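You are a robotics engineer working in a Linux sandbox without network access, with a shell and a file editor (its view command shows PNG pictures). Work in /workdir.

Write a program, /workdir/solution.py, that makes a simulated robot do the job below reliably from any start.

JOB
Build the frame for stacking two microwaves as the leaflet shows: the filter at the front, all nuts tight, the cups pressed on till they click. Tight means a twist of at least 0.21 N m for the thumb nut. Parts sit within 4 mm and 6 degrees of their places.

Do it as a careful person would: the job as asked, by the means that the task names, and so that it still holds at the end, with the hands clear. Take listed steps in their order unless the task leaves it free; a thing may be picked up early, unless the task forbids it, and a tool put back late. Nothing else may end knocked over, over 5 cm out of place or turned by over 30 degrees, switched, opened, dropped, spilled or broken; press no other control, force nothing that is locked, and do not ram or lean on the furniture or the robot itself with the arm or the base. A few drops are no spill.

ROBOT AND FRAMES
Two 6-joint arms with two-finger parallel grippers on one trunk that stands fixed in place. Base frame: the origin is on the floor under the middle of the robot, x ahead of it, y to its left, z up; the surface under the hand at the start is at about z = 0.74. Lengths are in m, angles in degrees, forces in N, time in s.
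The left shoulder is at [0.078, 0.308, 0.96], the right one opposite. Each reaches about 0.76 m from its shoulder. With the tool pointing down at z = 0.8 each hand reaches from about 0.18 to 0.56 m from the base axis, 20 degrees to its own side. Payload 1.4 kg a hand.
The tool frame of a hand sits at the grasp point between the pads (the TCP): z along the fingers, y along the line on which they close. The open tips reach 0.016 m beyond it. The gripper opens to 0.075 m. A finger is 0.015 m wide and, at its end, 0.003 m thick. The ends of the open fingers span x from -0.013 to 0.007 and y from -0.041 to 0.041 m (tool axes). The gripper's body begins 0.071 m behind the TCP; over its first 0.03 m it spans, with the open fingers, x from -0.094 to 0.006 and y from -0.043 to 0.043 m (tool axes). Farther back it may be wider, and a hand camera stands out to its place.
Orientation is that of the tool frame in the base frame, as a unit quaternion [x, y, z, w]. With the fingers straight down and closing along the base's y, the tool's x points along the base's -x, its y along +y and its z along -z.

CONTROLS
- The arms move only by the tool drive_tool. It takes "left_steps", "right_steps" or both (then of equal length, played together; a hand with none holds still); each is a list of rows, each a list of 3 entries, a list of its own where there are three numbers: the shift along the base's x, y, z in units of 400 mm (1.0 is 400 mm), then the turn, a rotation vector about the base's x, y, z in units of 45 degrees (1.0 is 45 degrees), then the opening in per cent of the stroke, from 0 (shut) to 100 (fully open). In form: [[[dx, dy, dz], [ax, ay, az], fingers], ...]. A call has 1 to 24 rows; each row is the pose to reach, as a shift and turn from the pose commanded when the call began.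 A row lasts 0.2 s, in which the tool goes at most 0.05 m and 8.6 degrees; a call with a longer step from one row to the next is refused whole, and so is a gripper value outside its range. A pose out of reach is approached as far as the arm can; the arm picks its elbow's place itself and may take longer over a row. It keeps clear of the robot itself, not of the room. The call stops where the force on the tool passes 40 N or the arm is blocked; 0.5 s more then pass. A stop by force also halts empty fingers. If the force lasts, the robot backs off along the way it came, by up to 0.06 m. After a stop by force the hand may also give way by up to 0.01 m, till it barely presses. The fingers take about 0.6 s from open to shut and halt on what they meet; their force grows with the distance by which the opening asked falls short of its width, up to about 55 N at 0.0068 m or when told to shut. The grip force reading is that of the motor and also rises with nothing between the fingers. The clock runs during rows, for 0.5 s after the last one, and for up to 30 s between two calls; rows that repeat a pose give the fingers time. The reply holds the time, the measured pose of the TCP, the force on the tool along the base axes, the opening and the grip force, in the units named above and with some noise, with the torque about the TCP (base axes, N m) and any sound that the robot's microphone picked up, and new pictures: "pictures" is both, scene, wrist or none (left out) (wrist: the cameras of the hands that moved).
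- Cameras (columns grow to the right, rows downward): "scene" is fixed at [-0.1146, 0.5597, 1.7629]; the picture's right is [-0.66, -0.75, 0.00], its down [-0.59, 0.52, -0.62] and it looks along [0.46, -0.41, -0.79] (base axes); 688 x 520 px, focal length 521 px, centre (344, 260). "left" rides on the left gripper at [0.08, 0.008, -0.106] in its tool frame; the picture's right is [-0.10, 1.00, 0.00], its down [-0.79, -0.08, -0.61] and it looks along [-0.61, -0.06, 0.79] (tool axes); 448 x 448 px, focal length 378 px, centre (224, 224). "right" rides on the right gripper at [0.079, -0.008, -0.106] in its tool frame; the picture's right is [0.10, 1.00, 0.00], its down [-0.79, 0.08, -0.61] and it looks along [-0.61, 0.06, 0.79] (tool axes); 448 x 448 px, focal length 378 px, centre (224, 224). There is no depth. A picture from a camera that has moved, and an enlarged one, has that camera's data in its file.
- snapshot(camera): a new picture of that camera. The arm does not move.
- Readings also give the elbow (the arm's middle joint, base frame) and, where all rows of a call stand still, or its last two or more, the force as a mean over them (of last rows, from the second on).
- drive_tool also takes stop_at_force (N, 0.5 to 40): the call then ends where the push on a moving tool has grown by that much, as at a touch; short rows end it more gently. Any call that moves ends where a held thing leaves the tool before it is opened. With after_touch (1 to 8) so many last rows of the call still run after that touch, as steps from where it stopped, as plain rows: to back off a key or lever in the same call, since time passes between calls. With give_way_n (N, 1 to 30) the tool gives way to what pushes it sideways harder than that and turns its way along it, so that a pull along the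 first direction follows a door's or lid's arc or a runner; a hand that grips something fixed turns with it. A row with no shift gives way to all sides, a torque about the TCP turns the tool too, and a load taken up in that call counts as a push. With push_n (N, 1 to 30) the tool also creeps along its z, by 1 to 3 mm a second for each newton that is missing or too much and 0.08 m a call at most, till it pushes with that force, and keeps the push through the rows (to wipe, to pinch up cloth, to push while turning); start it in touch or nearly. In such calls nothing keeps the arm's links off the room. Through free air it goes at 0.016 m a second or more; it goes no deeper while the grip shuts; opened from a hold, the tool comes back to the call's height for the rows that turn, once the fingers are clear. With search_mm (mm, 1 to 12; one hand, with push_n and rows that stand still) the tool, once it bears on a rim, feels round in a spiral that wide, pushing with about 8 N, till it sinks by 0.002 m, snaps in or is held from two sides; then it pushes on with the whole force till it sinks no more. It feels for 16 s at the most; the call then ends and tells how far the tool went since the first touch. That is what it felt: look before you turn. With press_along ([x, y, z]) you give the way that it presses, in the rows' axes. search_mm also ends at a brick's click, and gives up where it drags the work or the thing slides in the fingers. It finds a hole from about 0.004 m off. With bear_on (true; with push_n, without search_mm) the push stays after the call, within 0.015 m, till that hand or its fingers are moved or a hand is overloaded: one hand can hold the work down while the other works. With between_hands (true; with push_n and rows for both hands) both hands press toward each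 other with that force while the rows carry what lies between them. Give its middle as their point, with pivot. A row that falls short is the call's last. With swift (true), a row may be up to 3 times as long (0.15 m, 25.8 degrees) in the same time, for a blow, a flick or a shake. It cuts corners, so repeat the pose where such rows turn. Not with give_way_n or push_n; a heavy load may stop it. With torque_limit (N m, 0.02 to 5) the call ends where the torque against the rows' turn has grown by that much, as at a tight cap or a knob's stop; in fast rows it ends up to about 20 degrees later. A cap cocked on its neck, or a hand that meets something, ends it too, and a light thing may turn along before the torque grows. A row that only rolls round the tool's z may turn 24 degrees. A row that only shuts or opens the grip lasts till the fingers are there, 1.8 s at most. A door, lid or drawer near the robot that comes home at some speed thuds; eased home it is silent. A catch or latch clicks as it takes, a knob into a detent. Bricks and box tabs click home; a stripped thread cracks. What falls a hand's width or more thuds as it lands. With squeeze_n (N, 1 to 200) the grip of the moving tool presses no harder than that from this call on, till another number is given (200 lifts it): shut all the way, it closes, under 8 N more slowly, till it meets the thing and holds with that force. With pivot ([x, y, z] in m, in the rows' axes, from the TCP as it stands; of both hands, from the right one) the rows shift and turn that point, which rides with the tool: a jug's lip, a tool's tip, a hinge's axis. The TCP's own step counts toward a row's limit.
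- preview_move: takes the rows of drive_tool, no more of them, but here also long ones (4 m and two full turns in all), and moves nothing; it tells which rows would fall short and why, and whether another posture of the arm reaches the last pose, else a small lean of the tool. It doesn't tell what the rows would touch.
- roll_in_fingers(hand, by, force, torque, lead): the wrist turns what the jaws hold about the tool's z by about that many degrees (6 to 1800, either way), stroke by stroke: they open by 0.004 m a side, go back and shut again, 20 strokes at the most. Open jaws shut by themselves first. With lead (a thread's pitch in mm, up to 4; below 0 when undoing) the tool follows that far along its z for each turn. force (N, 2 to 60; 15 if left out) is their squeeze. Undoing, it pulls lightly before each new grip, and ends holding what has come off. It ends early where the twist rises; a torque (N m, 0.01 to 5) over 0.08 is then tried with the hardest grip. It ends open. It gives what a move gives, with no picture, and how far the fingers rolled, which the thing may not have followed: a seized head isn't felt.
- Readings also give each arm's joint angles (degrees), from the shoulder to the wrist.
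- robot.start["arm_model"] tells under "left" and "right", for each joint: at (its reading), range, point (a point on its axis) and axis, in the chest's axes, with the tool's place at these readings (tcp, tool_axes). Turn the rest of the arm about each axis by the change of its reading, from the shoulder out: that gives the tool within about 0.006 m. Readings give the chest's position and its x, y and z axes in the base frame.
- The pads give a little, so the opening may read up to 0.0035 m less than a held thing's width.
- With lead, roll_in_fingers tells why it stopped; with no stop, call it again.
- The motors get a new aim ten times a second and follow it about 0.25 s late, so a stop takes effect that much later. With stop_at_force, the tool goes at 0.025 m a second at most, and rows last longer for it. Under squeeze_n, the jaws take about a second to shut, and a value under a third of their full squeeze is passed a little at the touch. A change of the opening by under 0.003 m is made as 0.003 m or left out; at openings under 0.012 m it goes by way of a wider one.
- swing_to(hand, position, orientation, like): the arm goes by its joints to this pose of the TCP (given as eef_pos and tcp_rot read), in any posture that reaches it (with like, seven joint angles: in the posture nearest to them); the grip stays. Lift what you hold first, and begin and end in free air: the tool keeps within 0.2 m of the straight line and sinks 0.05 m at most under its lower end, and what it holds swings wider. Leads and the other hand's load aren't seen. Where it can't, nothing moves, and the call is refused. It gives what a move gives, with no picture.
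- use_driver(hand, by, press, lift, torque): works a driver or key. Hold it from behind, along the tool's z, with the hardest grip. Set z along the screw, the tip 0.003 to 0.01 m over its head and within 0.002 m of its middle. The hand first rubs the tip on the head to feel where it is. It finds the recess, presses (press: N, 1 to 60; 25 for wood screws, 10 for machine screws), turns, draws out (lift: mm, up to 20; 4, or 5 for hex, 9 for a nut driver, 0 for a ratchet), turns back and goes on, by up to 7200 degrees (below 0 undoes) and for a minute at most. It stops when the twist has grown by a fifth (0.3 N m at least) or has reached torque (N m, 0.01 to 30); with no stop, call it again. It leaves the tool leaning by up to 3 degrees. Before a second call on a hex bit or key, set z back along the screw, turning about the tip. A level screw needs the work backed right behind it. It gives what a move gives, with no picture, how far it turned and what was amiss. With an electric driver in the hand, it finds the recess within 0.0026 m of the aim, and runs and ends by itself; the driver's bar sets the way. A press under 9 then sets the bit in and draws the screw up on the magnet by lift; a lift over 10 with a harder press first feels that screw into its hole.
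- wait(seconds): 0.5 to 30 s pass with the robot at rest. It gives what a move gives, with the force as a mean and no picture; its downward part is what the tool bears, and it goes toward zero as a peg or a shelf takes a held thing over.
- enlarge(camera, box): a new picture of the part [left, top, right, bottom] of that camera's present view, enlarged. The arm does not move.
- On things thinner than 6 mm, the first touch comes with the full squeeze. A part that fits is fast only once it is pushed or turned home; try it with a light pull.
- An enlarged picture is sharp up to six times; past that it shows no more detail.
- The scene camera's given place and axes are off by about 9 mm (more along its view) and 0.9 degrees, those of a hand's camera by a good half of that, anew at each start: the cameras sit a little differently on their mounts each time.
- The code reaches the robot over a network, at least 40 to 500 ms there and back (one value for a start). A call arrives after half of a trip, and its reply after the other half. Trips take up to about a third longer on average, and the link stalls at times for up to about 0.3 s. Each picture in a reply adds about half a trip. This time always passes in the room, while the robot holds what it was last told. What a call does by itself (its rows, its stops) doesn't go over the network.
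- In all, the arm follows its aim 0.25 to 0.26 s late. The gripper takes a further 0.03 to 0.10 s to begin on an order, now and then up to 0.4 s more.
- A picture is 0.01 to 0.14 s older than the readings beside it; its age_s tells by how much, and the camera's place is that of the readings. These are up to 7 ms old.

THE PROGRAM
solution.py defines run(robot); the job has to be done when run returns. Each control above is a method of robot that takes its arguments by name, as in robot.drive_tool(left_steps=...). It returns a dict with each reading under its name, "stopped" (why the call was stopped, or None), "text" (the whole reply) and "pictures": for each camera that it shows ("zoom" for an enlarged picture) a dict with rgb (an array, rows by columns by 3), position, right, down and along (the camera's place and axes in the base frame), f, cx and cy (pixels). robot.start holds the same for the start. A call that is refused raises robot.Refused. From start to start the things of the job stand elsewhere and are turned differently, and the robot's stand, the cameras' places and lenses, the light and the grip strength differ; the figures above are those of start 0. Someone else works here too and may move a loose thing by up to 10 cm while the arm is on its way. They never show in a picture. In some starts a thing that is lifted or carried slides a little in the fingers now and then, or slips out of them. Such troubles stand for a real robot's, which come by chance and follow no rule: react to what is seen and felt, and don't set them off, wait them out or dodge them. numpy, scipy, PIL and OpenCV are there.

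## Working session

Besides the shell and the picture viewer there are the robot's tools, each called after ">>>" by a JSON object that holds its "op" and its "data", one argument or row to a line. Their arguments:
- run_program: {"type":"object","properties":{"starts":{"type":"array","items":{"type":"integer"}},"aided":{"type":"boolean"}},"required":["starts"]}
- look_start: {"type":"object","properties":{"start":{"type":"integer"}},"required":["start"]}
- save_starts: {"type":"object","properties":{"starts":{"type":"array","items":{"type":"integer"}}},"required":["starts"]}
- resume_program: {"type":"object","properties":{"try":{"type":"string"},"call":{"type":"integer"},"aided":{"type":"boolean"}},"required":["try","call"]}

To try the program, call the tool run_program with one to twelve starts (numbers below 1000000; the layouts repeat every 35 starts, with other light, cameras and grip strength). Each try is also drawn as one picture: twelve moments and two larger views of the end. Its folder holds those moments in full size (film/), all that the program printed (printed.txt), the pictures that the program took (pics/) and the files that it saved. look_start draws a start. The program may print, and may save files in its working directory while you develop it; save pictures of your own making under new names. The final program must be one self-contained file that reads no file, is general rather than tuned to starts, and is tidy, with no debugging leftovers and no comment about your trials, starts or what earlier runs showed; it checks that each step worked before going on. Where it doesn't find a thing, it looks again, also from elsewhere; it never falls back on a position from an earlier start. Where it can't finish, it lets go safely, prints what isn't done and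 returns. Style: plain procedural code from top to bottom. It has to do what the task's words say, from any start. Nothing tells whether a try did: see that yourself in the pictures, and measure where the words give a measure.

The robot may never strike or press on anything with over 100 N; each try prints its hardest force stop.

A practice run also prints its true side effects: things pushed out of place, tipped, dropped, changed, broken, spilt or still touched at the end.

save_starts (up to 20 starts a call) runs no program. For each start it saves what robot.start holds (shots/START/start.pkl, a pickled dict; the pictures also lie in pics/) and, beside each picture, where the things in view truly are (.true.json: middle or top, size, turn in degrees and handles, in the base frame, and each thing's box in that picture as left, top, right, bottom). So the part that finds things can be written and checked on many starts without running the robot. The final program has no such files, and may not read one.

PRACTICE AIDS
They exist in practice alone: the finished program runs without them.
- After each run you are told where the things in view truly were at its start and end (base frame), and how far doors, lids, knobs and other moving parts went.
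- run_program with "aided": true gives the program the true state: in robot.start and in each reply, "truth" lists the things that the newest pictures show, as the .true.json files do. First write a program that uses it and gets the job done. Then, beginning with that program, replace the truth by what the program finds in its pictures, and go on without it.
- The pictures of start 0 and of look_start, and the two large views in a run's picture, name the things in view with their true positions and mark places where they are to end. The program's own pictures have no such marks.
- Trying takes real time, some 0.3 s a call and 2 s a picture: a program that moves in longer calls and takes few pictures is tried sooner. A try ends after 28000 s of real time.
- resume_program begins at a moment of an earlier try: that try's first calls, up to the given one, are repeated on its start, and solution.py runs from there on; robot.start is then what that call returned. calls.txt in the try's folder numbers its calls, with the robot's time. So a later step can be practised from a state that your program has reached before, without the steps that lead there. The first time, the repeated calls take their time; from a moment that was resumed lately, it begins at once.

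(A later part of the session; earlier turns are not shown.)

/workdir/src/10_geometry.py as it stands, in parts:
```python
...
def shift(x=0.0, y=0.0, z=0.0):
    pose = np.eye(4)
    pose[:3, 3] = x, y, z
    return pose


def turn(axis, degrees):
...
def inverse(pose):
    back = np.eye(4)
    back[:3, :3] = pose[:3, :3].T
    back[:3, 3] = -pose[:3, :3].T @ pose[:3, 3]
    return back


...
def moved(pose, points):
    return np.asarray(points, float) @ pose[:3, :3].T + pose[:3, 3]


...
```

```bash
cd /workdir; cat src/45_discover.py src/50_motion.py src/60_survey.py
```

```text
# ---------------------------------------------------------------- finding the small parts by their colour

COLOUR = {'pillar': 'blue', 'nut': 'orange', 'cup': 'black', 'stop': 'red'}
# The ways in which each of them can rest, with the height of its middle.
RESTS = {
    'pillar': [shift(z=0.025), shift(z=0.02) @ turn(0, 90)],
    'nut': [shift(z=0.00725), shift(z=0.0145) @ turn(0, 90)],
    'cup': [shift(z=0.009), shift(z=0.009) @ turn(0, 180), shift(z=0.02) @ turn(0, 90)],
    'stop': [shift(z=0.0245), shift(z=0.007) @ turn(1, 90), shift(z=0.018) @ turn(0, 90), shift(z=0.0245) @ turn(0, 180)],
}
COMPASS = ring(0, 0, 0, 1, 16)[:-1, :2]


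def outlines(view, kind, poses):
    """For poses in the camera's frame: the pixel of the part's middle, and the steps from it to its outline."""
    pixels = project(view, SHAPE[kind]['corners'] @ poses[:, :3, :3].transpose(0, 2, 1) + poses[:, None, :3, 3])
    rims = np.take_along_axis(pixels, np.argmax(pixels @ COMPASS.T, axis=1)[:, :, None], axis=1)
    middles = project(view, poses[:, None, :3, 3])
    return middles, np.concatenate([rims, (rims + np.roll(rims, 1, axis=1)) / 2], axis=1) - middles


def sample(image, pixels):
    return cv2.remap(image, np.float32(pixels - 0.5), None, cv2.INTER_LINEAR, borderMode=cv2.BORDER_REPLICATE)


def colour_share(view, name, pose):
    """How much of a part at this pose in the room shows its colour, and how much of it is in sight."""
    kind, camera = BODY[name]['kind'], where(view['camera'])
    local = inverse(camera) @ pose
    middles, steps = outlines(view, kind, local[None])
    pixels = np.concatenate([middles + steps * share for share in (0.45, 0.8)], axis=1)
    points = np.c_[(pixels[0] - view['centre']) / view['f'], np.ones(pixels.shape[1])] * local[2, 3]
    seen = in_picture(view, points) & in_sight(view, moved(camera, points), name)
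    return sample(colour_mask(view, COLOUR[kind]), pixels)[0][seen].sum() / max(seen.sum(), 1), seen.mean()


def rest_guesses(view, kind, pixels):
    """For each way of resting, the pose on the table whose outline best fits the colour round some pixels."""
    mask = cv2.GaussianBlur(colour_mask(view, COLOUR[kind]), (0, 0), 1.5)
    back, guesses = inverse(where(view['camera'])), []
    for rest in RESTS[kind]:
        level = TABLE + 0.004
        places = on_level(view, pixels[RANDOM.integers(len(pixels), size=300)], level + rest[2, 3])
        tries = np.c_[places[:, :2], np.full(300, level), RANDOM.normal(size=(300, 2)) * 0.02, RANDOM.uniform(-3.2, 3.2, 300)]
        for scatter in (1, 0.6, 0.35, 0.2):
            poses = np.tile(np.eye(4), (len(tries), 1, 1))
            poses[:, :3, :3] = Rotation.from_euler('ZYX', tries[:, :2:-1]).as_matrix()
            poses[:, :3, 3] = tries[:, :3]
            middles, steps = outlines(view, kind, back @ poses @ rest)
            scores = sum(weight * sample(mask, middles + steps * share).mean(axis=1)
                         for share, weight in ((0.5, 0.3), (0.88, 0.7), (1.14, -0.6)))
            order = np.argsort(np.sum((tries[:, 3:5] / 0.9) ** 2, axis=1) + ((tries[:, 2] - level) / 0.05) ** 2 - scores)
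            tries = np.repeat(tries[order[:10]], 15, axis=0)
            tries += RANDOM.normal(size=tries.shape) * (0.004, 0.004, 0.003, 0.1, 0.1, 0.3) * scatter * (np.arange(150) % 15 > 0)[:, None]
        guesses.append((scores[order[0]], poses[order[0]] @ rest))
    return sorted(guesses, key=lambda guess: -guess[0])


def enter_part(view, kind, pixels):
    """Fits a new part of this kind round some pixels, and enters it if it is borne out."""
    name = next('%s %d' % (kind, number) for number in range(1, 99) if '%s %d' % (kind, number) not in BODY)
    guesses, fits = rest_guesses(view, kind, pixels), []
    for score, pose in guesses:
        if score > max(0.55, guesses[0][0] - 0.15):
            put_body(name, kind, None, pose, spread(5, 5, 5, 8, 8, 8))
            fit = match(view, name, [pose], spread(1.5, 1.5, 1.5, 5, 5, 5))
            if fit:
                fits.append((fit['support'] + score, pose, fit))
    if fits:
        _, pose, fit = max(fits, key=lambda entry: entry[0])
        put_body(name, kind, None, pose, spread(5, 5, 5, 8, 8, 8))
        share, seen = colour_share(view, name, where(view['camera']) @ fit['pose'])
        found = fit['support'] > 0.45 and share > 0.85 and seen > 0.7
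        dbg_sight(view, name, dict(fit, note='new %s share %.2f seen %.2f' % (['%.2f' % g[0] for g in guesses], share, seen)), found)  #dbg
        if found:
            fuse(name, view['camera'], fit['pose'], fit['information'], fit['pull'])
            return
    if name in BODY:
        forget(name)


def loose(kind):
    return [name for name, body in BODY.items() if body['kind'] == kind and body['parent'] is None]


def review(view):
    """Brings the loose small parts up to date: measures them, forgets those that are gone, enters new ones."""
    camera = where(view['camera'])
    for kind, colour in COLOUR.items():
        for name in loose(kind):
            if colour_share(view, name, where(name))[1] > 0.6:
                sight(view, name, support=0.45)
                if colour_share(view, name, where(name))[0] < 0.75:
                    forget(name)
        mask = np.uint8(colour_mask(view, colour)[2::4, 2::4])
        pixels = np.argwhere(mask)[:, ::-1] * 4 + 2.5
        for _ in range(6):
            points = on_level(view, pixels, TABLE + 0.012)
            own = moved(inverse(where('plate')), points)
            keep = ((np.abs(points - (0.46, 0, TABLE)) < (0.38, 0.9, 1)).all(axis=1)
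                    & (np.linalg.norm(points - camera[:3, 3], axis=1) < 0.55))
            if colour == 'red':
                keep &= ~(np.abs(own[:, :2] - (-0.09, 0)) < (0.036, 0.086)).all(axis=1)
            pixels = pixels[keep][in_sight(view, points[keep])] if keep.any() else pixels[keep]
            if len(pixels) < 8:
                break
            points = on_level(view, pixels, TABLE + 0.012)
            gaps = np.linalg.norm(points[::len(points) // 200 + 1, None] - points, axis=2)
            near = gaps[np.argmax((gaps < 0.015).sum(axis=1))]
            if (near < 0.02).sum() < 8 or not FILTER['free']:
                break
            enter_part(view, kind, pixels[near < 0.02])
            pixels = pixels[near > 0.025]


# ---------------------------------------------------------------- moving the arms

FRICTION = np.outer((-1, 1), (0.3, 0.6, 0.5, 0.35, 0.35, 0.3))  # by how much each joint trails, either way
STIFFNESS = np.array([80, 80, 80, 10, 10, 10]) * DEG
LEVER = np.array([0.5, 0.5, 0.4, 0.28, 0.22, 0.15]) * DEG


class Setback(Exception):
    """A step did not work out."""


def call(robot, control, **arguments):
    reply = getattr(robot, control)(**arguments)
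    if 'left_eef_pos' in reply:
        take_readings(reply)
    dbg_call(control, arguments, reply)  #dbg
    return reply


def snapshot(robot, camera):
    """A picture with fresh readings, taken at rest."""
    call(robot, 'wait', seconds=0.5)
    return make_view(call(robot, 'snapshot', camera=camera)['pictures'][camera], camera + ' camera')


def enlarged(robot, view, point, radius):
    """A new, sharper picture of the part of a view that lies within a radius of a point of the room."""
    seen = moved(inverse(where(view['camera'])), point)
    half = int(np.clip(radius * view['f'] / max(seen[2], MM), 40, view['size'].min() / 2))
    left, top = (int(value) for value in np.clip(project(view, seen) - half, 0, view['size'] - 2 * half))
    reply = call(robot, 'enlarge', camera=view['camera'].split()[0], box=[left, top, left + 2 * half, top + 2 * half])
    return make_view(reply['pictures']['zoom'], view['camera'])


def send(robot, poses, hold=0, **options):
    """Plays commanded tool poses, given for one hand or both, with each hand's present grip."""
    poses = {hand: list(path) + [path[-1]] * hold for hand, path in poses.items()}
    for first in range(0, len(next(iter(poses.values()))), 24):
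        steps = {}
        for hand, path in poses.items():
            arm, before = ARM[hand], ARM[hand]['command']
            steps[hand + '_steps'] = [[((pose[:3, 3] - before[:3, 3]) / 0.4).tolist(),
                                       (untwist(pose @ inverse(before))[3:] / (45 * DEG)).tolist(), arm['grip']]
                                      for pose in path[first:first + 24]]
            arm['command'] = path[first:first + 24][-1]
        reply = call(robot, 'drive_tool', pictures='none', **steps, **options)
        if reply['stopped'] or 'out of reach' in reply['text'] or 'push_n' in options:
            for hand in poses:
                ARM[hand].update(command=ARM[hand]['read'], synced=False)
            break
    return reply


def synchronise(robot, hand):
    """Makes the commanded pose known again after a stop; the tool must be in free air."""
    arm = ARM[hand]
    if not arm['synced']:
        pose = arm['command']
        call(robot, 'swing_to', hand=hand, position=pose[:3, 3].tolist(),
             orientation=Rotation.from_matrix(pose[:3, :3]).as_quat().tolist())
        arm['synced'] = True


def solve(hand, tool):
    """True joint angles for a tool pose in the room, or None."""
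    return arm_joints(hand, inverse(BODY[hand + ' base']['pose']) @ tool)


def as_read(hand, q):
    return q - joint_errors(hand, q - ARM[hand]['terms'][:6])


def joint_room(hand, q):
    """Degrees left to the nearest joint limit."""
    if q is None:
        return -99.0
    q = q - ARM[hand]['terms'][:6]
    return min((q - LOW).min(), (HIGH - q).min())


def obstacles(hand, ignore=()):
    solids = [TABLE_SOLID] + ROBOT_SOLIDS + arm_solids(OTHER[hand])
    for name in things():
        if name not in ignore and BODY[name]['parent'] != hand:
            solids += body_solids(name)
    return bundle(solids)


def tool_balls(opening, load=None):
    """Balls that fill the gripper, and the load (kind, pose in the tool frame) if there is one."""
    finger = FINGER_BALLS + (0, opening / 2, 0, 0)
    racks = [(x, s * (opening / 2 + 0.015), -0.066, 0.012) for x in (-0.085, -0.05, -0.012) for s in (1, -1)]
    balls = [finger, finger * (1, -1, 1, 1), racks, TOOL_BALLS]
    if load:
        own = SHAPE[load[0]]['balls']
        balls.append(np.c_[moved(load[1], own[:, :3]), own[:, 3]])
    return np.vstack(balls)


def load_of(hand):
    held = ARM[hand]['held']
    return held and (BODY[held]['kind'], BODY[held]['pose'])


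def gap(scene, centres, radii):
    planes, starts = scene
    depths = np.maximum.reduceat(planes[:, :3] @ centres.T + planes[:, 3:], starts, axis=0)
    return (depths.min(axis=0) - radii).min()


def clearance(hand, q, scene, balls):
    frames = true_frames(hand, q)
    parts = [(frames[6], balls), (frames[2], LINK_BALLS[2]), (frames[3], LINK_BALLS[3])]
    return gap(scene, np.vstack([moved(frame, own[:, :3]) for frame, own in parts]),
               np.concatenate([own[:, 3] for _, own in parts]))


def travel(a, b):
    """Roughly how far some part of the arm goes between two postures, in metres."""
    return np.linalg.norm((b - a) * LEVER)


def plan(hand, goal, margin=0.025):
    """Postures by way of which the arm gets to the goal with room to spare, or None."""
    scene, balls = obstacles(hand), tool_balls(ARM[hand]['opening'], load_of(hand))
    start = true_joints(hand)
    ends = [(q, clearance(hand, q, scene, balls) - MM) for q in (start, goal)]

    def free(a, b):
        for share in RANDOM.permutation(np.linspace(0, 1, int(travel(a, b) / 0.015) + 2)):
            q = a + (b - a) * share
            if clearance(hand, q, scene, balls) < min([margin] + [room + 0.1 * travel(q, end) for end, room in ends]):
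                return False
        return True

    if free(start, goal):
        return [goal]
    for scatter in (6, 12, 20, 35):
        ways = []
        for _ in range(60):
            offset = (RANDOM.normal(size=6) * (0.5, 0.7, 0.7, 1, 0.5, 0.5) - (0, 0.7, 0.3, 0, 0, 0)) * scatter
            shares = RANDOM.uniform(0, 1, 1) if RANDOM.random() < 0.4 else RANDOM.uniform(0, 0.2, 2) * (1, -1) + (0, 1)
            ways.append([start] + [np.clip(start + (goal - start) * share + offset, LOW + 5, HIGH - 5)
                                   for share in shares] + [goal])
        for way in sorted(ways, key=lambda way: sum(map(travel, way[:-1], way[1:]))):
            if all(map(free, way[:-1], way[1:])):
                return way[1:]
    return None


def rows_to(hand, before, after, pace):
    """Commanded poses from one commanded posture to another, at a share of the top speed."""
    count = 1
    while True:
        poses = [arm_frames(hand, before + (after - before) * i / count)[6] for i in range(count + 1)]
        worst = max(max(np.linalg.norm(a[:3, 3] - b[:3, 3]) / 0.048, angle_between(a, b) / 8.3)
                    for a, b in zip(poses[:-1], poses[1:])) / pace
        if worst <= 1:
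            return poses[1:]
        count = int(math.ceil(count * worst))


def sag(hand, q):
    """What has to be added to the joints' commands to bear the load."""
    return (weight_torques(hand, q) - weight_torques(hand, q, weight_of(hand))) / STIFFNESS


def commands(hand, postures, pace):
    """Commanded poses that lead the arm through true postures, ahead of it by what its joints trail."""
    arm = ARM[hand]
    postures = [as_read(hand, q) for q in [solve(hand, where(hand))] + postures]
    before, poses = arm_joints(hand, arm['command']), []
    ahead, turned = before - postures[0] - sag(hand, postures[0]), postures[0]
    for q in postures[1:]:
        moving = np.abs(q - turned) * LEVER > 0.15 * MM
        arm['way'] = np.where(moving, np.sign(q - turned), arm['way'] * (len(poses) > 0))
        ahead = np.where(moving, arm['lag'][(arm['way'] > 0) * 1, range(6)], ahead)
        turned = np.where(moving, q, turned)
        after = np.clip(q + ahead + sag(hand, q), LOW, HIGH)
        poses += rows_to(hand, before, after, pace)
        before = after
    return poses


def go(robot, hand, q, pace=1.0):
    way = plan(hand, q)
    if way:
        send(robot, {hand: commands(hand, way, pace)}, 1)
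    return bool(way)


def line(hand, goal, step):
    """True postures along the straight way to a tool pose."""
    start = where(hand)
    count = int(max(np.linalg.norm(goal[:3, 3] - start[:3, 3]), angle_between(start, goal) * 0.004) / step) + 1
    postures = [solve(hand, between(start, goal, (i + 1) / count)) for i in range(count)]
    if min(joint_room(hand, q) for q in postures) < -2:
        raise Setback('a pose is out of reach')
    return postures


def glide(robot, hand, goal, step=0.02, hold=1, **options):
    return send(robot, {hand: commands(hand, line(hand, goal, step), 1.0)}, hold, **options)


def miss(hand, goal, point=(0, 0, 0)):
    """How far a point of the tool is from where the goal has it, and by how many degrees the tool is off."""
    return moved(where(hand), point) - moved(goal, point), angle_between(where(hand), goal)


def settle(robot, hand, goal, point=(0, 0, 0), near=0.4 * MM, degrees=0.4, tries=5):
    """Corrects the tool's pose in free air till a point of it stands over its goal."""
    arm = ARM[hand]
    for _ in range(tries):
        off, angle = miss(hand, goal, point)
        if np.linalg.norm(off * (1, 1, 0.4)) < near and angle < degrees:
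            return True
        glide(robot, hand, goal)
        short = np.clip(solve(hand, goal) - solve(hand, where(hand)), -0.5, 0.5)
        arm['lag'] += short * np.abs(arm['way']) * (0.35 + 0.15 * np.outer((-1, 1), arm['way']))
    return False


def set_grip(robot, hand, opening, hold=3, **options):
    ARM[hand]['grip'] = float(np.clip(opening / 0.075 * 100, 0, 100))
    return send(robot, {hand: [ARM[hand]['command']]}, hold, **options)


def viewing_pose(hand, target, distance, attitude):
    """The tool pose with this attitude that shows the target above the fingers in the picture."""
    ray = np.array([0, -0.2, 1]) / math.hypot(0.2, 1)
    offset = moved(attitude @ BODY[hand + ' camera']['pose'], ray * distance)
    return shift(*(np.array(target) - offset)) @ attitude


def look(robot, hand, target, distance, yaw, tilt, side=0.0, name=None):
    """A picture of a point, from the reachable place with a clear view that is most like the one asked for."""
    scene, balls = obstacles(hand), tool_balls(ARM[hand]['opening'], load_of(hand))
    screens = ROBOT_SOLIDS + arm_solids(OTHER[hand]) + [
        planes for other in things() if other not in (name, ARM[hand]['held']) for planes in body_solids(other)]
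    changes = block(range(-120, 121, 15), range(-48, 49, 8), (0, -0.15, 0.15, 0.3, 0.6, 1.0))
    for more_yaw, more_tilt, farther in changes[np.argsort(np.sum((changes / (30, 12, 0.15)) ** 2, axis=1))]:
        tool = viewing_pose(hand, target, distance * (1 + farther), pointing(yaw + more_yaw, tilt + more_tilt, side))
        q = solve(hand, tool)
        if joint_room(hand, q) < 4 or clearance(hand, q, scene, balls) < 0.025:
            continue
        eye = (tool @ BODY[hand + ' camera']['pose'])[:3, 3]
        if not hidden(eye, np.array([target], float), screens, 0.025)[0] and go(robot, hand, q):
            return snapshot(robot, hand)
    return None


# ---------------------------------------------------------------- finding the plate and calibrating

PARK = np.array([-35.0, -15, 95, 75, 90, 0])
# Point of the plate, distance, yaw, tilt and sideways tilt of the left hand's views of it.
PLATE_VIEWS = [((-0.09, 0.03), 0.36, -50, -10, 0), ((-0.1, 0.17), 0.27, -10, -20, 0), ((-0.1, 0.15), 0.3, -100, -15, 0),
               ((0.1, 0.18), 0.3, -50, 0, 0), ((0.12, 0.2), 0.28, 15, 15, 0), ((0.1, 0.2), 0.3, -10, 0, 25),
               ((-0.09, 0.17), 0.27, 45, -10, 0), ((0.0, 0.15), 0.33, -20, 0, -25), ((-0.1, -0.12), 0.33, -75, 20, 0)]


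def park(robot, hand):
    if travel(true_joints(hand), PARK) > 0.05:
        go(robot, hand, PARK)


def label_in(view):
    """The plate's pose in the room as its red label gives it, or None."""
    mask = cv2.morphologyEx(np.uint8(colour_mask(view, 'red')), cv2.MORPH_CLOSE, np.ones((9, 9), np.uint8))
    for contour in cv2.findContours(mask, cv2.RETR_EXTERNAL, cv2.CHAIN_APPROX_NONE)[0]:
        points = on_level(view, contour[:, 0] + 0.5, TABLE + 3 * MM)
        (x, y), (narrow, wide), angle = cv2.minAreaRect(np.float32(points[:, :2]))
        if narrow > wide:
            narrow, wide, angle = wide, narrow, angle + 90
        if 0.03 < narrow < 0.055 and 0.115 < wide < 0.17:
            return shift(x, y, TABLE) @ turn(2, (angle + 90) % 180 - 90) @ shift(0.09)
    return None


def calibrate(robot):
    """Finds the plate, and the errors of both arms and cameras from views of it."""
    put_body('plate', 'plate', None, shift(0.43, 0, TABLE), spread(80, 80, 0.01, 0.001, 0.001, 10))
    prior = (FILTER['cov'].copy(), {name: body['pose'] for name, body in BODY.items()},
             {hand: arm['terms'].copy() for hand, arm in ARM.items()})
    sightings = []

    def note(hand, fit):
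        sightings.append((hand, {key: ARM[hand][key] for key in POSTURE}, fit))
        adjust(prior, sightings)

    for hand, s in SIDE.items():
        park(robot, OTHER[hand])
        for x, y in ((0.34, 0), (0.3, 0.12), (0.3, -0.12), (0.42, 0.1), (0.42, -0.1)):
            target = moved(where('plate'), (-0.09, 0, 0)) if sightings else (x, y, TABLE)
            view = look(robot, hand, target, 0.36, -50 * s, -10)
            pose = view and label_in(view)
            if pose is not None:
                label = adjoint(shift(-0.09))
                note(hand, dict(pose=inverse(where(view['camera'])) @ pose, pull=np.zeros(6),
                                information=np.linalg.inv(label @ spread(4, 4, 15, 30, 30, 2.5) @ label.T)))
                break
        if not sightings:
            raise Setback('the plate is not to be seen')
        seen = 0
        for number, ((x, y), distance, yaw, tilt, side) in enumerate(PLATE_VIEWS * 2):
            if number:
                view = look(robot, hand, moved(where('plate'), (x, s * y, 0.01)), distance, s * yaw, tilt, s * side)
            fit = view and match(view, 'plate')
            dbg_sight(view, 'plate', fit, fit and fit['support'] > 0.78)  #dbg
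            if fit and fit['support'] > 0.78:
                note(hand, fit)
                seen += 1
            if seen >= 7 and number >= len(PLATE_VIEWS) - 1:
                break
        if seen < 4:
            raise Setback('the %s hand cannot make out the plate' % hand)
```

```bash
cd /workdir; for f in dev/build.py dev/harness.py dev/lib.py dev/show.py dev/t14.py dev/e5.py dev/e7.py dev/dims.py dev/t15.py dev/tab.py; do echo "#### $f"; cat $f; done; ls runs | head -80; df -h /workdir | tail -1
```

```text
#### dev/build.py
import sys, glob, re
parts = sorted(glob.glob('/workdir/src/*.py'))
src = ''.join(open(p).read() for p in parts)
if sys.argv[1] == 'final':
    src = re.sub(r',\n\s+dbg=\(.*\)\)  #dbg\n', ')\n', src)
    src = ''.join(l for l in src.splitlines(True) if not l.rstrip().endswith('#dbg')).rstrip() + '\n'
else:
    src += open('/workdir/dev/harness.py').read()
    for extra in sys.argv[1:]:
        if extra != 'dev': src += '\n' + open('/workdir/dev/' + extra + '.py').read()
open('/workdir/solution.py', 'w').write(src); compile(src, 'solution.py', 'exec'); print(len(src.splitlines()), 'lines')
#### dev/harness.py
# ---- development harness
import os, pickle, time, json, copy, traceback
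np.set_printoptions(precision=4, suppress=True, linewidth=220)
DBG = dict(n=0, t=0.0, view=None, views=0, calls=[], t0=time.time(), truth={})
def log(*a):
    with open('log.txt', 'a') as f: print('[%d %.0fs]' % (DBG['n'], DBG['t']), *a, file=f)
def fmt(six): return '(%s | %s)' % (' '.join('%.2f' % v for v in six[:3] / MM), ' '.join('%.2f' % v for v in six[3:] / DEG))
def state():
    n = max(b['columns'].stop for b in BODY.values())
    return copy.deepcopy(dict(BODY=BODY, ARM=ARM, cov=FILTER['cov'][:n, :n][np.triu_indices(n)], used=n, free=FILTER['free'], JOB=globals().get('JOB')))
def restore(s):
    s = copy.deepcopy(s); n = s['used']
    for t, k in ((BODY, 'BODY'), (ARM, 'ARM')): t.clear(); t.update(s[k])
    C = np.zeros((SIZE, SIZE)); C[np.triu_indices(n)] = s['cov']; C = C + C.T - np.diag(np.diag(C))
    FILTER.clear(); FILTER.update(cov=C, free=s['free'])
    if s.get('JOB') is not None and 'JOB' in globals(): JOB.clear(); JOB.update(s['JOB'])
def dbg_call(control, arguments, reply):
    DBG['n'] += 1; DBG['t'] = reply.get('t', DBG['t'])
    tr = reply.get('truth')
    if tr: DBG['truth'] = tr
    if 'left_eef_pos' in reply:
        rec = dict(n=DBG['n'], t=DBG['t'], control=control, args=arguments, text=reply['text'] if reply['stopped'] or control != 'wait' else '',
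                   arms={h: dict(q=a['q'], read=a['read'], command=a['command'], force=a['force'], torque=reply[h + '_wrist_torque'], opening=a['opening'], squeeze=a['squeeze'], held=a['held']) for h, a in ARM.items()})
        with open('calls.pkl', 'ab') as f: pickle.dump(rec, f)
    odd = [l for l in reply['text'].split('\n') if not re_reading(l)]
    if reply.get('stopped') or (odd and control not in ('snapshot', 'enlarge', 'preview_move')): log('  REPLY', control, reply.get('stopped'), odd)
def re_reading(l): return not l.strip() or l.split(':')[0].strip() in ('t', 'chest position', 'chest axes', 'truth') or l.startswith(('left_', 'right_')) or 'joints allow a turn' in l
def dbg_view(view):
    if 'id' not in view:
        view['id'] = '%04d' % DBG['n']; os.makedirs('v', exist_ok=True)
        pickle.dump(dict(state=state(), camera=view['camera'], f=view['f'], centre=view['centre'], png=cv2.imencode('.png', view['rgb'])[1]), open('v/%s.pkl' % view['id'], 'wb'))
def dbg_sight(view, name, fit, found):
    dbg_view(view)
    if not fit: return
    d = untwist(inverse(inverse(where(view['camera'])) @ where(name)) @ fit['pose'])
    log('  see', view['id'], view['camera'][:5], name, 'OK ' if found else 'BAD', 'sup %.2f n %d sur %.1f' % (fit['support'], fit['count'], fit['surprise']), fmt(d), fit.get('note', ''))
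    with open('v/%s.fit' % view['id'], 'ab') as f: pickle.dump(dict(name=name, kind=BODY[name]['kind'], found=found, **fit), f)
def checkpoint(robot, tag):
    call(robot, 'wait', seconds=0.5); os.makedirs('ck', exist_ok=True)
    pickle.dump(dict(state=state(), n=DBG['n'], t=DBG['t']), open('ck/%04d_%s.pkl' % (DBG['n'], tag.replace(' ', '_')), 'wb')); log('CHECKPOINT', tag, 'real %.0f' % (time.time() - DBG['t0']))
def resumed(robot):
    if robot.start.get('t', 0) < 0.2: return False
    import glob
    for f in sorted(glob.glob('/workdir/runs/*/ck/*.pkl'), reverse=True):
        if int(os.path.basename(f)[:4]) != int(open('/workdir/dev/resume.txt').read().split()[1]) or open('/workdir/dev/resume.txt').read().split()[0] not in f: continue
        c = pickle.load(open(f, 'rb')); restore(c['state']); DBG['n'] = c['n']; DBG['t'] = c['t']; take_readings(robot.start)
        log('RESUMED', f, c['t'], robot.start['t']); return True
    raise RuntimeError('no checkpoint')
def truths(name, src=None):
    tr = DBG['truth'] if src is None else src
    tr = tr['things'] if isinstance(tr, dict) else tr
    return [t for t in tr if t['name'] == name]
#### dev/lib.py
import glob as _g
exec(''.join(open(p).read() for p in sorted(_g.glob('/workdir/src/*.py'))) + open('/workdir/dev/harness.py').read())
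def log(*a): print(*a)
def many(path):
    out = []
    if os.path.exists(path):
        with open(path, 'rb') as f:
            while True:
                try: out.append(pickle.load(f))
                except EOFError: break
    return out
def rundir(r): return (_g.glob('/workdir/runs/%s' % r) or sorted(_g.glob('/workdir/runs/%s*' % r)))[0]
def load_view(run, vid):
    d = pickle.load(open('%s/v/%04d.pkl' % (rundir(run), int(vid)), 'rb')); restore(d['state'])
    v = make_view(dict(rgb=cv2.imdecode(d['png'], 1), f=d['f'], cx=d['centre'][0], cy=d['centre'][1]), d['camera']); v['id'] = '%04d' % int(vid)
    return v
def view_ids(run): return sorted(int(os.path.basename(p)[:4]) for p in _g.glob(rundir(run) + '/v/*.pkl'))
def dots(img, U, col, sc, r=0.6):
    for u in U: cv2.circle(img, tuple(np.round((u * sc - 0.5) * 16).astype(int).tolist()), int(16 * r), col, -1, cv2.LINE_AA, 4)
def overlay(view, fits, sc=1.0):
    img = cv2.resize(np.ascontiguousarray(view['rgb']), None, fx=sc, fy=sc, interpolation=cv2.INTER_CUBIC if sc > 1 else cv2.INTER_AREA)
    for f in fits:
        U = project(view, moved(f['pose'], f['dbg'][2])); g = f['dbg'][1]
        dots(img, U[g], (0, 255, 0) if f.get('found', True) else (255, 255, 0), sc); dots(img, U[~g], (255, 0, 255), sc)
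    cv2.putText(img, view.get('id', ''), (2, 12), 0, 0.45, (255, 255, 0), 1)
    return img
def sheet(imgs, cols, out='/workdir/m.png'):
    h = max(i.shape[0] for i in imgs); w = max(i.shape[1] for i in imgs); cols = min(cols, len(imgs))
    W = np.zeros((h * ((len(imgs) + cols - 1) // cols), w * cols, 3), np.uint8)
    for k, i in enumerate(imgs): W[h * (k // cols):h * (k // cols) + i.shape[0], w * (k % cols):w * (k % cols) + i.shape[1]] = i
    cv2.imwrite(out, W[..., ::-1])
def dbg_sight(view, name, fit, found):
    if fit:
        view.setdefault('fits', []).append(dict(fit, found=found, name=name))
        if VERBOSE[0]: print('  see', view.get('id'), name, found, 'sup %.2f n %d sur %.1f' % (fit['support'], fit['count'], fit['surprise']), fmt(untwist(inverse(inverse(where(view['camera'])) @ where(name)) @ fit['pose'])), fit.get('note', ''))
def dbg_view(view): pass
def plot(series, w=440, h=300, title=''):
    img = np.full((h, w, 3), 255, np.uint8); X = np.concatenate([s[0] for s in series]); Y = np.concatenate([s[1] for s in series])
    x0, x1, y0, y1 = X.min(), X.max() + 1e-9, Y.min(), Y.max() + 1e-9
    f = lambda x, y: (int(45 + (x - x0) / (x1 - x0) * (w - 55)), int(h - 20 - (y - y0) / (y1 - y0) * (h - 40)))
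    for y in np.linspace(y0, y1, 5): cv2.line(img, f(x0, y), f(x1, y), (225, 225, 225)); cv2.putText(img, '%.2f' % y, (0, f(x0, y)[1] + 4), 0, 0.38, (0, 0, 0))
    for x in np.linspace(x0, x1, 5): cv2.line(img, f(x, y0), f(x, y1), (225, 225, 225)); cv2.putText(img, '%.2f' % x, (f(x, y0)[0] - 22, h - 4), 0, 0.38, (0, 0, 0))
    for s, c in zip(series, [(220, 0, 0), (0, 0, 220), (0, 150, 0), (200, 120, 0), (150, 0, 150), (0, 150, 150)] * 9):
        P = [f(x, y) for x, y in zip(s[0], s[1])]
        for p in P: cv2.circle(img, p, 2, c, -1)
        if len(s) > 2:
            for a, b in zip(P[:-1], P[1:]): cv2.line(img, a, b, c, 1, cv2.LINE_AA)
    cv2.putText(img, title, (50, 12), 0, 0.45, (0, 0, 0)); return img

VERBOSE = [True]
def replay_view(run, i):
    """Loads a view but keeps the present filter, taking over only the arms' postures."""
    keep = state(); v = load_view(run, i); post = {h: {k: ARM[h][k] for k in POSTURE + ('opening', 'read')} for h in ARM}; restore(keep)
    for h, arm in ARM.items():
        k = np.exp(-np.linalg.norm(post[h]['q'] - arm['q']) / 40); w = slice(arm['columns'].stop - 6, arm['columns'].stop)
        FILTER['cov'][w] *= k; FILTER['cov'][:, w] *= k; FILTER['cov'][w, w] += np.diag(WANDER ** 2 * (1 - k ** 2)); arm['terms'][-6:] *= k; arm.update(post[h])
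    return v
sys_path = __import__('sys').path; sys_path.insert(0, '/workdir/dev')
from tab import truth as start_truth
TRUE_NAME = {'pillar': 'corner pillar', 'nut': 'thumb nut', 'cup': 'foot cup', 'stop': 'rear stop', 'rail': 'top rail', 'short vent': 'short vent panel', 'long vent': 'long vent panel', 'filter': 'air filter', 'plate': 'stacking plate'}
#### dev/show.py
import sys
exec(open('/workdir/dev/lib.py').read())
run, cols, sc = sys.argv[1], int(sys.argv[2]), float(sys.argv[3]); imgs = []
for a in sys.argv[4:]:
    ids = [i for i in view_ids(run) if int(a.split('-')[0]) <= i <= int(a.split('-')[-1])]
    for i in ids:
        v = load_view(run, i); imgs.append(overlay(v, many('%s/v/%04d.fit' % (rundir(run), i)), sc))
sheet(imgs, cols)
#### dev/t14.py
import sys
exec(open('/workdir/dev/lib.py').read())
VERBOSE[0] = len(sys.argv) == 2
for s in sys.argv[1:]:
    run='016_start%s'%s
    ids=[i for i in view_ids(run) if i>int(open(rundir(run)+'/log.txt').read().split('CHECKPOINT')[0].split('\n')[-1][1:].split()[0])]
    load_view(run,ids[0]); imgs=[]; t=time.time()
    for i in ids:
        v=replay_view(run,i); review(v); imgs.append(overlay(v,v.get('fits',[]),1))
    T=start_truth(int(s)); out=[]
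    for n in sorted(things()):
        if n=='plate': continue
        P=where(n); c=[t for t in T if t['name']==TRUE_NAME[BODY[n]['kind']] and np.linalg.norm(np.array(t['centre'])-P[:3,3])<0.03]
        out.append('%s %s T%.0f'%(n[:1]+n[-1], np.round((P[:3,3]-c[0]['centre'])/MM).astype(int).tolist() if c else np.round(P[:3,3],2).tolist(), math.degrees(math.acos(P[2,2]))))
    print(s,[len(loose(k)) for k in COLOUR],'%.0fs'%(time.time()-t),' '.join(out).replace(', ',','))
    pickle.dump(state(),open('/tmp/s%s.pkl'%s,'wb'))
sheet(imgs[:6]+imgs[12:18],4)
#### dev/e5.py
SPOTS = [(0.25, 0.42), (0.25, 0.68), (0.45, 0.68), (0.45, 0.42), (0.66, 0.56), (0.66, 0.3)]
def run(robot):
    start_filter(robot.start)
    for h in SIDE: synchronise(robot, h)
    calibrate(robot); checkpoint(robot, 'calibrated')
    P = where('plate'); log('plate', P[:3, 3])
    for hand in ('right', 'left'):
        s = SIDE[hand]; park(robot, OTHER[hand])
        for x, y in SPOTS:
            y = s * y + P[1, 3] * 0.7
            v = look(robot, hand, (x, y, TABLE), 0.4, math.degrees(math.atan2(y - 0.3 * s, x - 0.06)) * 0.7, -20)
            if v: dbg_view(v); log('survey', v['id'], x, y)
        for tag, t, d, yaw, tilt in (('rail front', (-0.13, 0.33, 0.03), 0.25, 60, -10), ('rail rear', (0.15, 0.33, 0.03), 0.25, 40, 0), ('vent', (0, 0.4, 0.03), 0.25, 90, 15), ('vent', (0, 0.4, 0.03), 0.25, -80, 15),
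                ('long', (0.22, 0.15, 0.03), 0.27, 0, 20), ('filter', (-0.22, 0.15, 0.03), 0.27, -110, 0)):
            v = look(robot, hand, moved(P, (t[0], s * t[1], t[2])), d, s * yaw, tilt)
            if v: dbg_view(v); log(tag, v['id'])
    # servo test
    hand = 'left'; rng = np.random.default_rng(0)
    for p, yaw, tilt in (((0.3, 0.23, 0.9), 0, 0), ((0.58, 0.23, 0.9), 0, 30), ((0.45, 0.05, 0.9), -80, 10)):
        G = shift(*p) @ pointing(yaw, tilt); go(robot, hand, solve(hand, shift(z=0.03) @ G))
        for k in range(4):
            out = []
            for i in range(4):
                settle(robot, hand, G, tries=1, near=0); o, a = miss(hand, G); out.append('%.1f %.1f %.1f|%.2f' % (*(o / MM), a))
            for dz in (4, 12):
                D = shift(z=-dz * MM) @ G; glide(robot, hand, D, 0.004); o, a = miss(hand, D); out.append('dn %.1f %.1f %.1f|%.2f' % (*(o / MM), a))
            log('settle', '  '.join(out)); G = shift(*rng.normal(size=3) * MM) @ G
        log(ARM[hand]['lag'])
#### dev/e7.py
def run(robot):
    resumed(robot); hand = 'left'; park(robot, 'right')
    P = where('plate'); W = P @ inverse(shift(0.495, 0.01, TABLE) @ turn(2, 1))
    for tag, p, r, views in (('nut', (0.318, 0.565, 0.755), 0.025, ((45, -20), (45, 15), (45, 45))), ('cup', (0.502, 0.556, 0.757), 0.03, ((60, -10), (60, 20), (70, 45))),
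            ('stop', (0.444, 0.512, 0.772), 0.035, ((0, 0), (-13, 40), (77, 35))), ('pillar', (0.485, 0.642, 0.765), 0.04, ((30, -10), (60, 30))),
            ('vent', (0.42, 0.4, 0.772), 0.06, ((90, 0), (90, 30), (30, -15))), ('vent', (0.56, 0.4, 0.772), 0.06, ((80, 25),)), ('long', (0.713, 0.15, 0.772), 0.08, ((-10, 10), (-10, 35))),
            ('filter', (0.273, 0.17, 0.772), 0.08, ((-110, 10), (-100, -15))), ('rail', (0.67, 0.325, 0.77), 0.07, ((0, 0), (40, 25))), ('rail', (0.33, 0.325, 0.77), 0.07, ((0, -25), (70, 20)))):
        t = moved(W, p)
        for yaw, tilt in views:
            v = look(robot, hand, t, 0.2, yaw, tilt)
            if v:
                dbg_view(v); z = enlarged(robot, v, t, r); dbg_view(z); log(tag, v['id'], z['id'], z['f'], z['centre'], t)
#### dev/dims.py
exec(open('/workdir/dev/lib.py').read())
from scipy.optimize import least_squares
from scipy.spatial import cKDTree
def fit_dims(kind, build, p0, run, ids, pose0, around, sig=1.0, sc=1.0):
    """build(**p) -> (solids, edges, rounds); per-view free pose."""
    names = list(p0); p = np.array([p0[k] for k in names], float); poses = {}; views = {}
    def setshape(p): SHAPE[kind] = shape(*build(**dict(zip(names, p))))
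    setshape(p); load_view(run, ids[0]); put_body('x', kind, None, pose0, around); st = state()
    for i in ids:
        v = replay_view(run, i); ok = sight(v, 'x', support=0.3); views[i] = (v, state()); poses[i] = relative('x', v['camera'])[0]
    for it in range(6):
        setshape(p); obs = []
        for i in ids:
            v, s = views[i]; restore(s); pts, tan, gr = edge_samples(v, 'x', poses[i], 3)
            px, nm, _ = edge_geometry(v, poses[i], pts, tan); g, stg = nearest_edges(v, px, nm, [8, 6, 4, 3, 3, 3][it]); k = stg > 1.0
            obs.append((i, (px + nm * g[:, None])[k], gr[k], pts[k], nm[k]))
        def res(x):
            _, edges, rounds = build(**dict(zip(names, x[:len(p)]))); out = [(x[:len(p)] - [p0[k] for k in names]) / sig]
            for n, (i, U, gr, pts, nm) in enumerate(obs):
                v = views[i][0]; six = x[len(p) + 6 * n:][:6] * np.r_[[MM] * 3, [DEG] * 3]; P = poses[i] @ twist(six); eye = inverse(P)[:3, 3] / MM; r = np.zeros(len(U))
                for g in np.unique(gr):
                    if g < 500: L = edges[g]
                    else:
                        x0, y0, lo, hi, rad = rounds[(g - 500) // 2]; a = math.atan2(eye[1] - y0, eye[0] - x0) + (2 * (g % 2) - 1) * math.acos(min(1, rad / math.hypot(eye[0] - x0, eye[1] - y0)))
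                        L = block([x0 + rad * math.cos(a)], [y0 + rad * math.sin(a)], (lo, hi))
                    k = gr == g; Q = pts[k] / MM; j = np.argmin(np.linalg.norm(Q[:, None] - (base[g] if g < 500 else L[:1]), axis=2), axis=1)
                    A, B = L[j], L[j + 1]; t = np.sum((Q - A) * (B - A), 1) / np.sum((B - A) ** 2, 1); Z = A + (B - A) * t[:, None]
                    r[k] = np.sum((project(v, moved(P, Z * MM)) - U[k]) * nm[k], 1)
                out += [r, x[len(p) + 6 * n:][:6] / 3]
            return np.concatenate(out)
        base = [(L[:-1] + L[1:]) / 2 for L in build(**dict(zip(names, p)))[1]]
        R = least_squares(res, np.r_[p, np.zeros(6 * len(ids))], loss='cauchy', f_scale=0.8, max_nfev=8); p = R.x[:len(p)]
        for n, i in enumerate(ids): poses[i] = poses[i] @ twist(R.x[len(p) + 6 * n:][:6] * np.r_[[MM] * 3, [DEG] * 3])
    print(kind, {k: round(float(a), 2) for k, a in zip(names, p)}, 'med', np.median(np.abs(R.fun)).round(2)); setshape(p); imgs = []
    for i in ids:
        v, s = views[i]; restore(s); f = fit_edges(v, 'x', poses[i], poses[i], spread(.02, .02, .02, .02, .02, .02)); imgs.append(overlay(v, [f], sc))
        print('   ', i, (where(v['camera']) @ poses[i])[:3, 3], 'dist %.4f' % np.linalg.norm(poses[i][:3, 3]))
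    return imgs
#### dev/t15.py
exec(open('/workdir/dev/dims.py').read())
VERBOSE[0]=False
def mk(L,N):
  def vent(w,z1,pitch,h,half):
    sides=(-half,half),(-1.5,1.5),(-h,h); e=block_edges(*sides)
    for k in range(-N,N+1):
        for y in (-1.5,1.5): e+=outline([(-w+k*pitch,y,-z1),(w+k*pitch,y,-z1),(w+k*pitch,y,z1),(-w+k*pitch,y,z1)])
    return [block(*sides)],e,[]
  return lambda **p: vent(half=L,**p)
load_view('018',108); W=where('plate')@inverse(shift(0.495,0.01,TABLE)@turn(2,1))
im=fit_dims('short vent',mk(115,4),dict(w=4,z1=15,pitch=20,h=24),'018',[107,108,111,112,119,120],W@shift(.488,.4,.772),spread(2,2,2,.5,.3,.5),3)
im+=fit_dims('long vent',mk(215,9),dict(w=4,z1=15,pitch=20,h=24),'018',[123,124],W@shift(.706,-.015,.772)@turn(2,-93),spread(2,2,2,.5,.3,.5),3)
def rail(w,hole,peg,pz,pr,s0,s1,sw,x0,x1):
    sides=(x0,x1),(-w,w),(-5,5); e=block_edges(*sides)+rectangle((s0,s1),(-sw,sw),5)
    e+=[ring(x,0,5,hole,24) for x in (-130,130)]+[ring(x,0,pz,pr,24) for x in (-peg,peg)]
    return [block(*sides)]+[drum(x,0,(5,pz),4.75) for x in (-peg,peg)],e,[]
im+=fit_dims('rail',rail,dict(w=22.5,hole=4.9,peg=180,pz=12,pr=4,s0=213.5,s1=220.5,sw=10.25,x0=-204.5,x1=232.5),'018',[140,144,148,152],W@shift(.497-.014,.325,.765),spread(2,2,2,.5,.3,.5),0.3)
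sheet(im,4)
#### dev/tab.py
import json, pickle, numpy as np
def truth(s):
    out={}
    for c in ('scene','left','right'):
        for t in json.load(open(f'/workdir/shots/{s}/pics/000_{c}.true.json'))['things']:
            out[(t['name'],tuple(t['centre']))]=t
    return list(out.values())
if __name__=='__main__':
  from collections import defaultdict
  D=defaultdict(list)
  for s in range(20):
    for t in truth(s): D[t['name']].append((s,t))
  for n,l in D.items():
    print(n, l[0][1]['size'], set(tuple(t['size']) for s,t in l), set(k for s,t in l for k in t))
    by=defaultdict(list)
    for s,t in l: by[s].append(t)
    for s in by: print('  ',s,' | '.join('%.3f %.3f z%.3f %4d%s'%(t['centre'][0],t['centre'][1],t['foot_top_z'][0],t['yaw'],' T%d'%t['tilt'] if t['tilt'] else '') for t in by[s]))
002_start1
003_start0
004_start0
005_start0
006_start0
006_start1
007_start0
008_start0
009_start0
010_start1
011_start0
012_start0
012_start2
012_start3
013_start1
014_start1
015_start1
016_start0
016_start1
016_start11
016_start15
016_start16
016_start19
016_start3
016_start5
016_start6
016_start8
017_start0
017_start5
018_start0
/dev/vda        252G  2.1G   80G   3% /
```

View /workdir/start0/pics/000_scene.png

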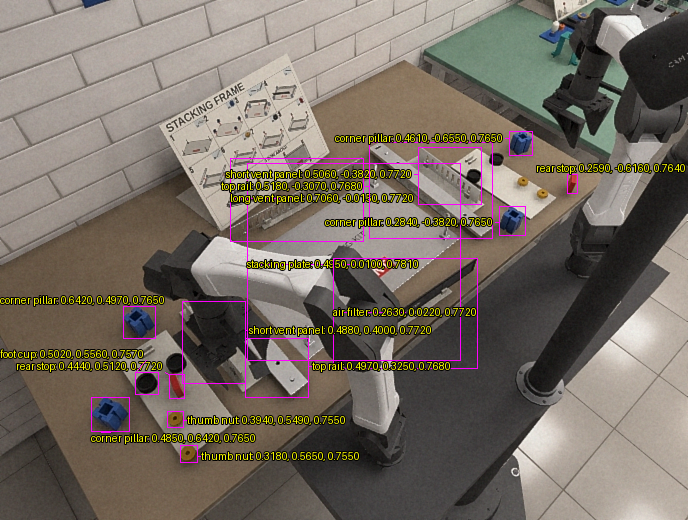

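```bash
cd /workdir; cat > dev/t16.py <<'E'
exec(open('/workdir/dev/lib.py').read())
from collections import defaultdict
D=defaultdict(list)
for s in range(20):
    T=start_truth(s); p=[t for t in T if t['name']=='stacking plate'][0]; P=shift(*p['centre'][:2],0)@turn(2,p['yaw'])
    for t in T:
        c=np.array(t['centre']); l=moved(inverse(P),c); sg=np.sign(l[1]); r=math.hypot(c[0]-0.06,abs(c[1])-0.3)
        D[t['name']].append((s,l[0],l[1],c[0],c[1],(t['yaw']-p['yaw']+45)%90-45,r,t['tilt'],t['foot_top_z'][0],t['foot_top_z'][1]))
for n,l in D.items():
    a=np.array(l,float); print(n,len(a),'dx %.3f..%.3f |dy| %.3f..%.3f x %.3f..%.3f |y| %.3f..%.3f yaw %.0f..%.0f'%(a[:,1].min(),a[:,1].max(),abs(a[:,2]).min(),abs(a[:,2]).max(),a[:,3].min(),a[:,3].max(),abs(a[:,4]).min(),abs(a[:,4]).max(),a[:,5].min(),a[:,5].max()),'r top',np.sort(a[:,6])[-6:].round(2),'r low',np.sort(a[:,6])[:3].round(2),'tilts',sorted(a[:,7][a[:,7]>1].astype(int).tolist()))
for n in ('top rail','short vent panel','long vent panel','air filter'):
    print(n,' '.join('%d:%.0f,%.0f,%.0f'%(r[0],r[1]*1e3,r[2]*1e3,r[5]) for r in D[n]))
print([t for t in start_truth(0) if t['name']=='top rail'][0])
E
python3 dev/t16.py
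```

```text
stacking plate 20 dx -0.000..0.000 |dy| 0.000..0.000 x 0.374..0.495 |y| 0.002..0.118 yaw 0..0 r top [0.48 0.49 0.49 0.49 0.49 0.52] r low [0.42 0.42 0.42] tilts []
air filter 19 dx -0.075..0.098 |dy| 0.198..0.239 x 0.175..0.272 |y| 0.011..0.111 yaw -9..11 r top [0.3  0.31 0.33 0.34 0.35 0.36] r low [0.23 0.25 0.25] tilts []
short vent panel 40 dx -0.410..0.411 |dy| 0.000..0.125 x 0.309..0.609 |y| 0.281..0.503 yaw -6..7 r top [0.45 0.45 0.45 0.45 0.49 0.55] r low [0.27 0.29 0.31] tilts []
top rail 40 dx -0.334..0.336 |dy| 0.000..0.135 x 0.318..0.618 |y| 0.206..0.427 yaw -6..7 r top [0.45 0.45 0.46 0.46 0.48 0.56] r low [0.26 0.28 0.3 ] tilts []
rear stop 38 dx -0.638..0.687 |dy| 0.025..0.361 x 0.154..0.770 |y| 0.177..0.685 yaw -45..42 r top [0.64 0.65 0.65 0.68 0.69 0.72] r low [0.17 0.23 0.25] tilts [90, 90, 90]
corner pillar 80 dx -0.691..0.676 |dy| 0.001..0.305 x 0.157..0.748 |y| 0.264..0.775 yaw -43..44 r top [0.64 0.65 0.68 0.68 0.69 0.69] r low [0.13 0.15 0.17] tilts [10, 10, 11, 11, 12, 14, 20]
long vent panel 20 dx -0.040..0.061 |dy| 0.201..0.246 x 0.613..0.717 |y| 0.001..0.145 yaw -6..10 r top [0.67 0.68 0.68 0.69 0.7  0.71] r low [0.6  0.62 0.62] tilts []
thumb nut 40 dx -0.622..-0.443 |dy| 0.024..0.240 x 0.150..0.430 |y| 0.453..0.670 yaw -45..41 r top [0.46 0.46 0.46 0.47 0.48 0.5 ] r low [0.2  0.21 0.27] tilts [3, 3, 3, 33]
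foot cup 23 dx -0.573..-0.452 |dy| 0.009..0.067 x 0.324..0.512 |y| 0.431..0.658 yaw -39..35 r top [0.51 0.52 0.52 0.53 0.54 0.55] r low [0.29 0.34 0.38] tilts []
top rail 0:-315,7,-1 0:317,17,-3 1:-314,81,-6 1:326,17,-6 2:-316,-41,3 2:327,49,-2 3:-309,-9,0 3:323,33,-2 4:-320,29,-3 4:324,-90,-3 5:-323,2,-2 5:314,-30,-3 6:-314,-94,0 6:326,43,7 7:-334,5,-2 7:318,-23,-4 8:-313,62,-1 8:316,135,-2 9:-316,-11,3 9:333,-34,0 10:-327,-83,-4 10:315,-22,-2 11:-334,-23,-1 11:330,-0,2 12:-325,-1,-1 12:313,13,-3 13:-313,84,-1 13:336,-55,0 14:-313,5,2 14:331,-5,-5 15:-316,7,2 15:322,5,0 16:-324,127,1 16:323,5,-2 17:-327,-27,2 17:317,27,1 18:-319,7,-2 18:324,-7,4 19:-324,21,-3 19:326,2,-2
short vent panel 0:-390,-0,-1 0:392,4,-3 1:-390,81,-6 1:400,0,-6 2:-391,-54,3 2:402,38,-2 3:-385,-19,0 3:399,22,-2 4:-396,24,-3 4:398,-102,-3 5:-398,-4,-2 5:387,-43,-3 6:-389,-103,0 6:401,44,7 7:-410,-1,-2 7:393,-36,-4 8:-388,55,-1 8:391,125,-2 9:-390,-22,3 9:408,-42,0 10:-402,-85,-4 10:389,-34,-2 11:-410,-29,-1 11:405,-6,2 12:-400,-7,-1 12:387,0,-3 13:-388,76,-1 13:411,-63,0 14:-388,-6,2 14:405,-21,-5 15:-391,-5,2 15:397,-3,0 16:-399,118,1 16:398,-7,-2 17:-402,-39,2 17:393,20,1 18:-394,1,-2 18:399,-10,4 19:-400,17,-3 19:401,-9,-2
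long vent panel 0:29,211,-4 1:58,221,-6 2:-12,217,10 3:-26,220,2 4:61,244,4 5:41,229,6 6:15,213,-2 7:-13,246,-6 8:-10,236,0 9:38,220,9 10:11,224,-1 11:15,201,1 12:33,226,-4 13:-10,214,-1 14:-40,207,-2 15:-5,239,-5 16:7,239,7 17:8,231,3 18:-26,225,-3 19:-24,230,-2
air filter 0:-16,-232,-5 1:-75,-218,-9 2:98,-237,-1 3:25,-233,-3 4:31,-203,-3 5:-24,-227,-6 6:3,-230,2 7:-68,-206,-2 8:73,-206,2 9:77,-218,11 10:33,-239,-1 11:-15,-205,-1 12:73,-226,-4 13:-51,-209,3 14:24,-224,3 15:10,-221,0 16:61,-198,-2 17:46,-227,1 19:-10,-233,-4
{'name': 'top rail', 'centre': [0.497, 0.325, 0.768], 'size': [0.045, 0.437, 0.017], 'yaw': -90.0, 'tilt': 0, 'foot_top_z': [0.76, 0.777]}
```

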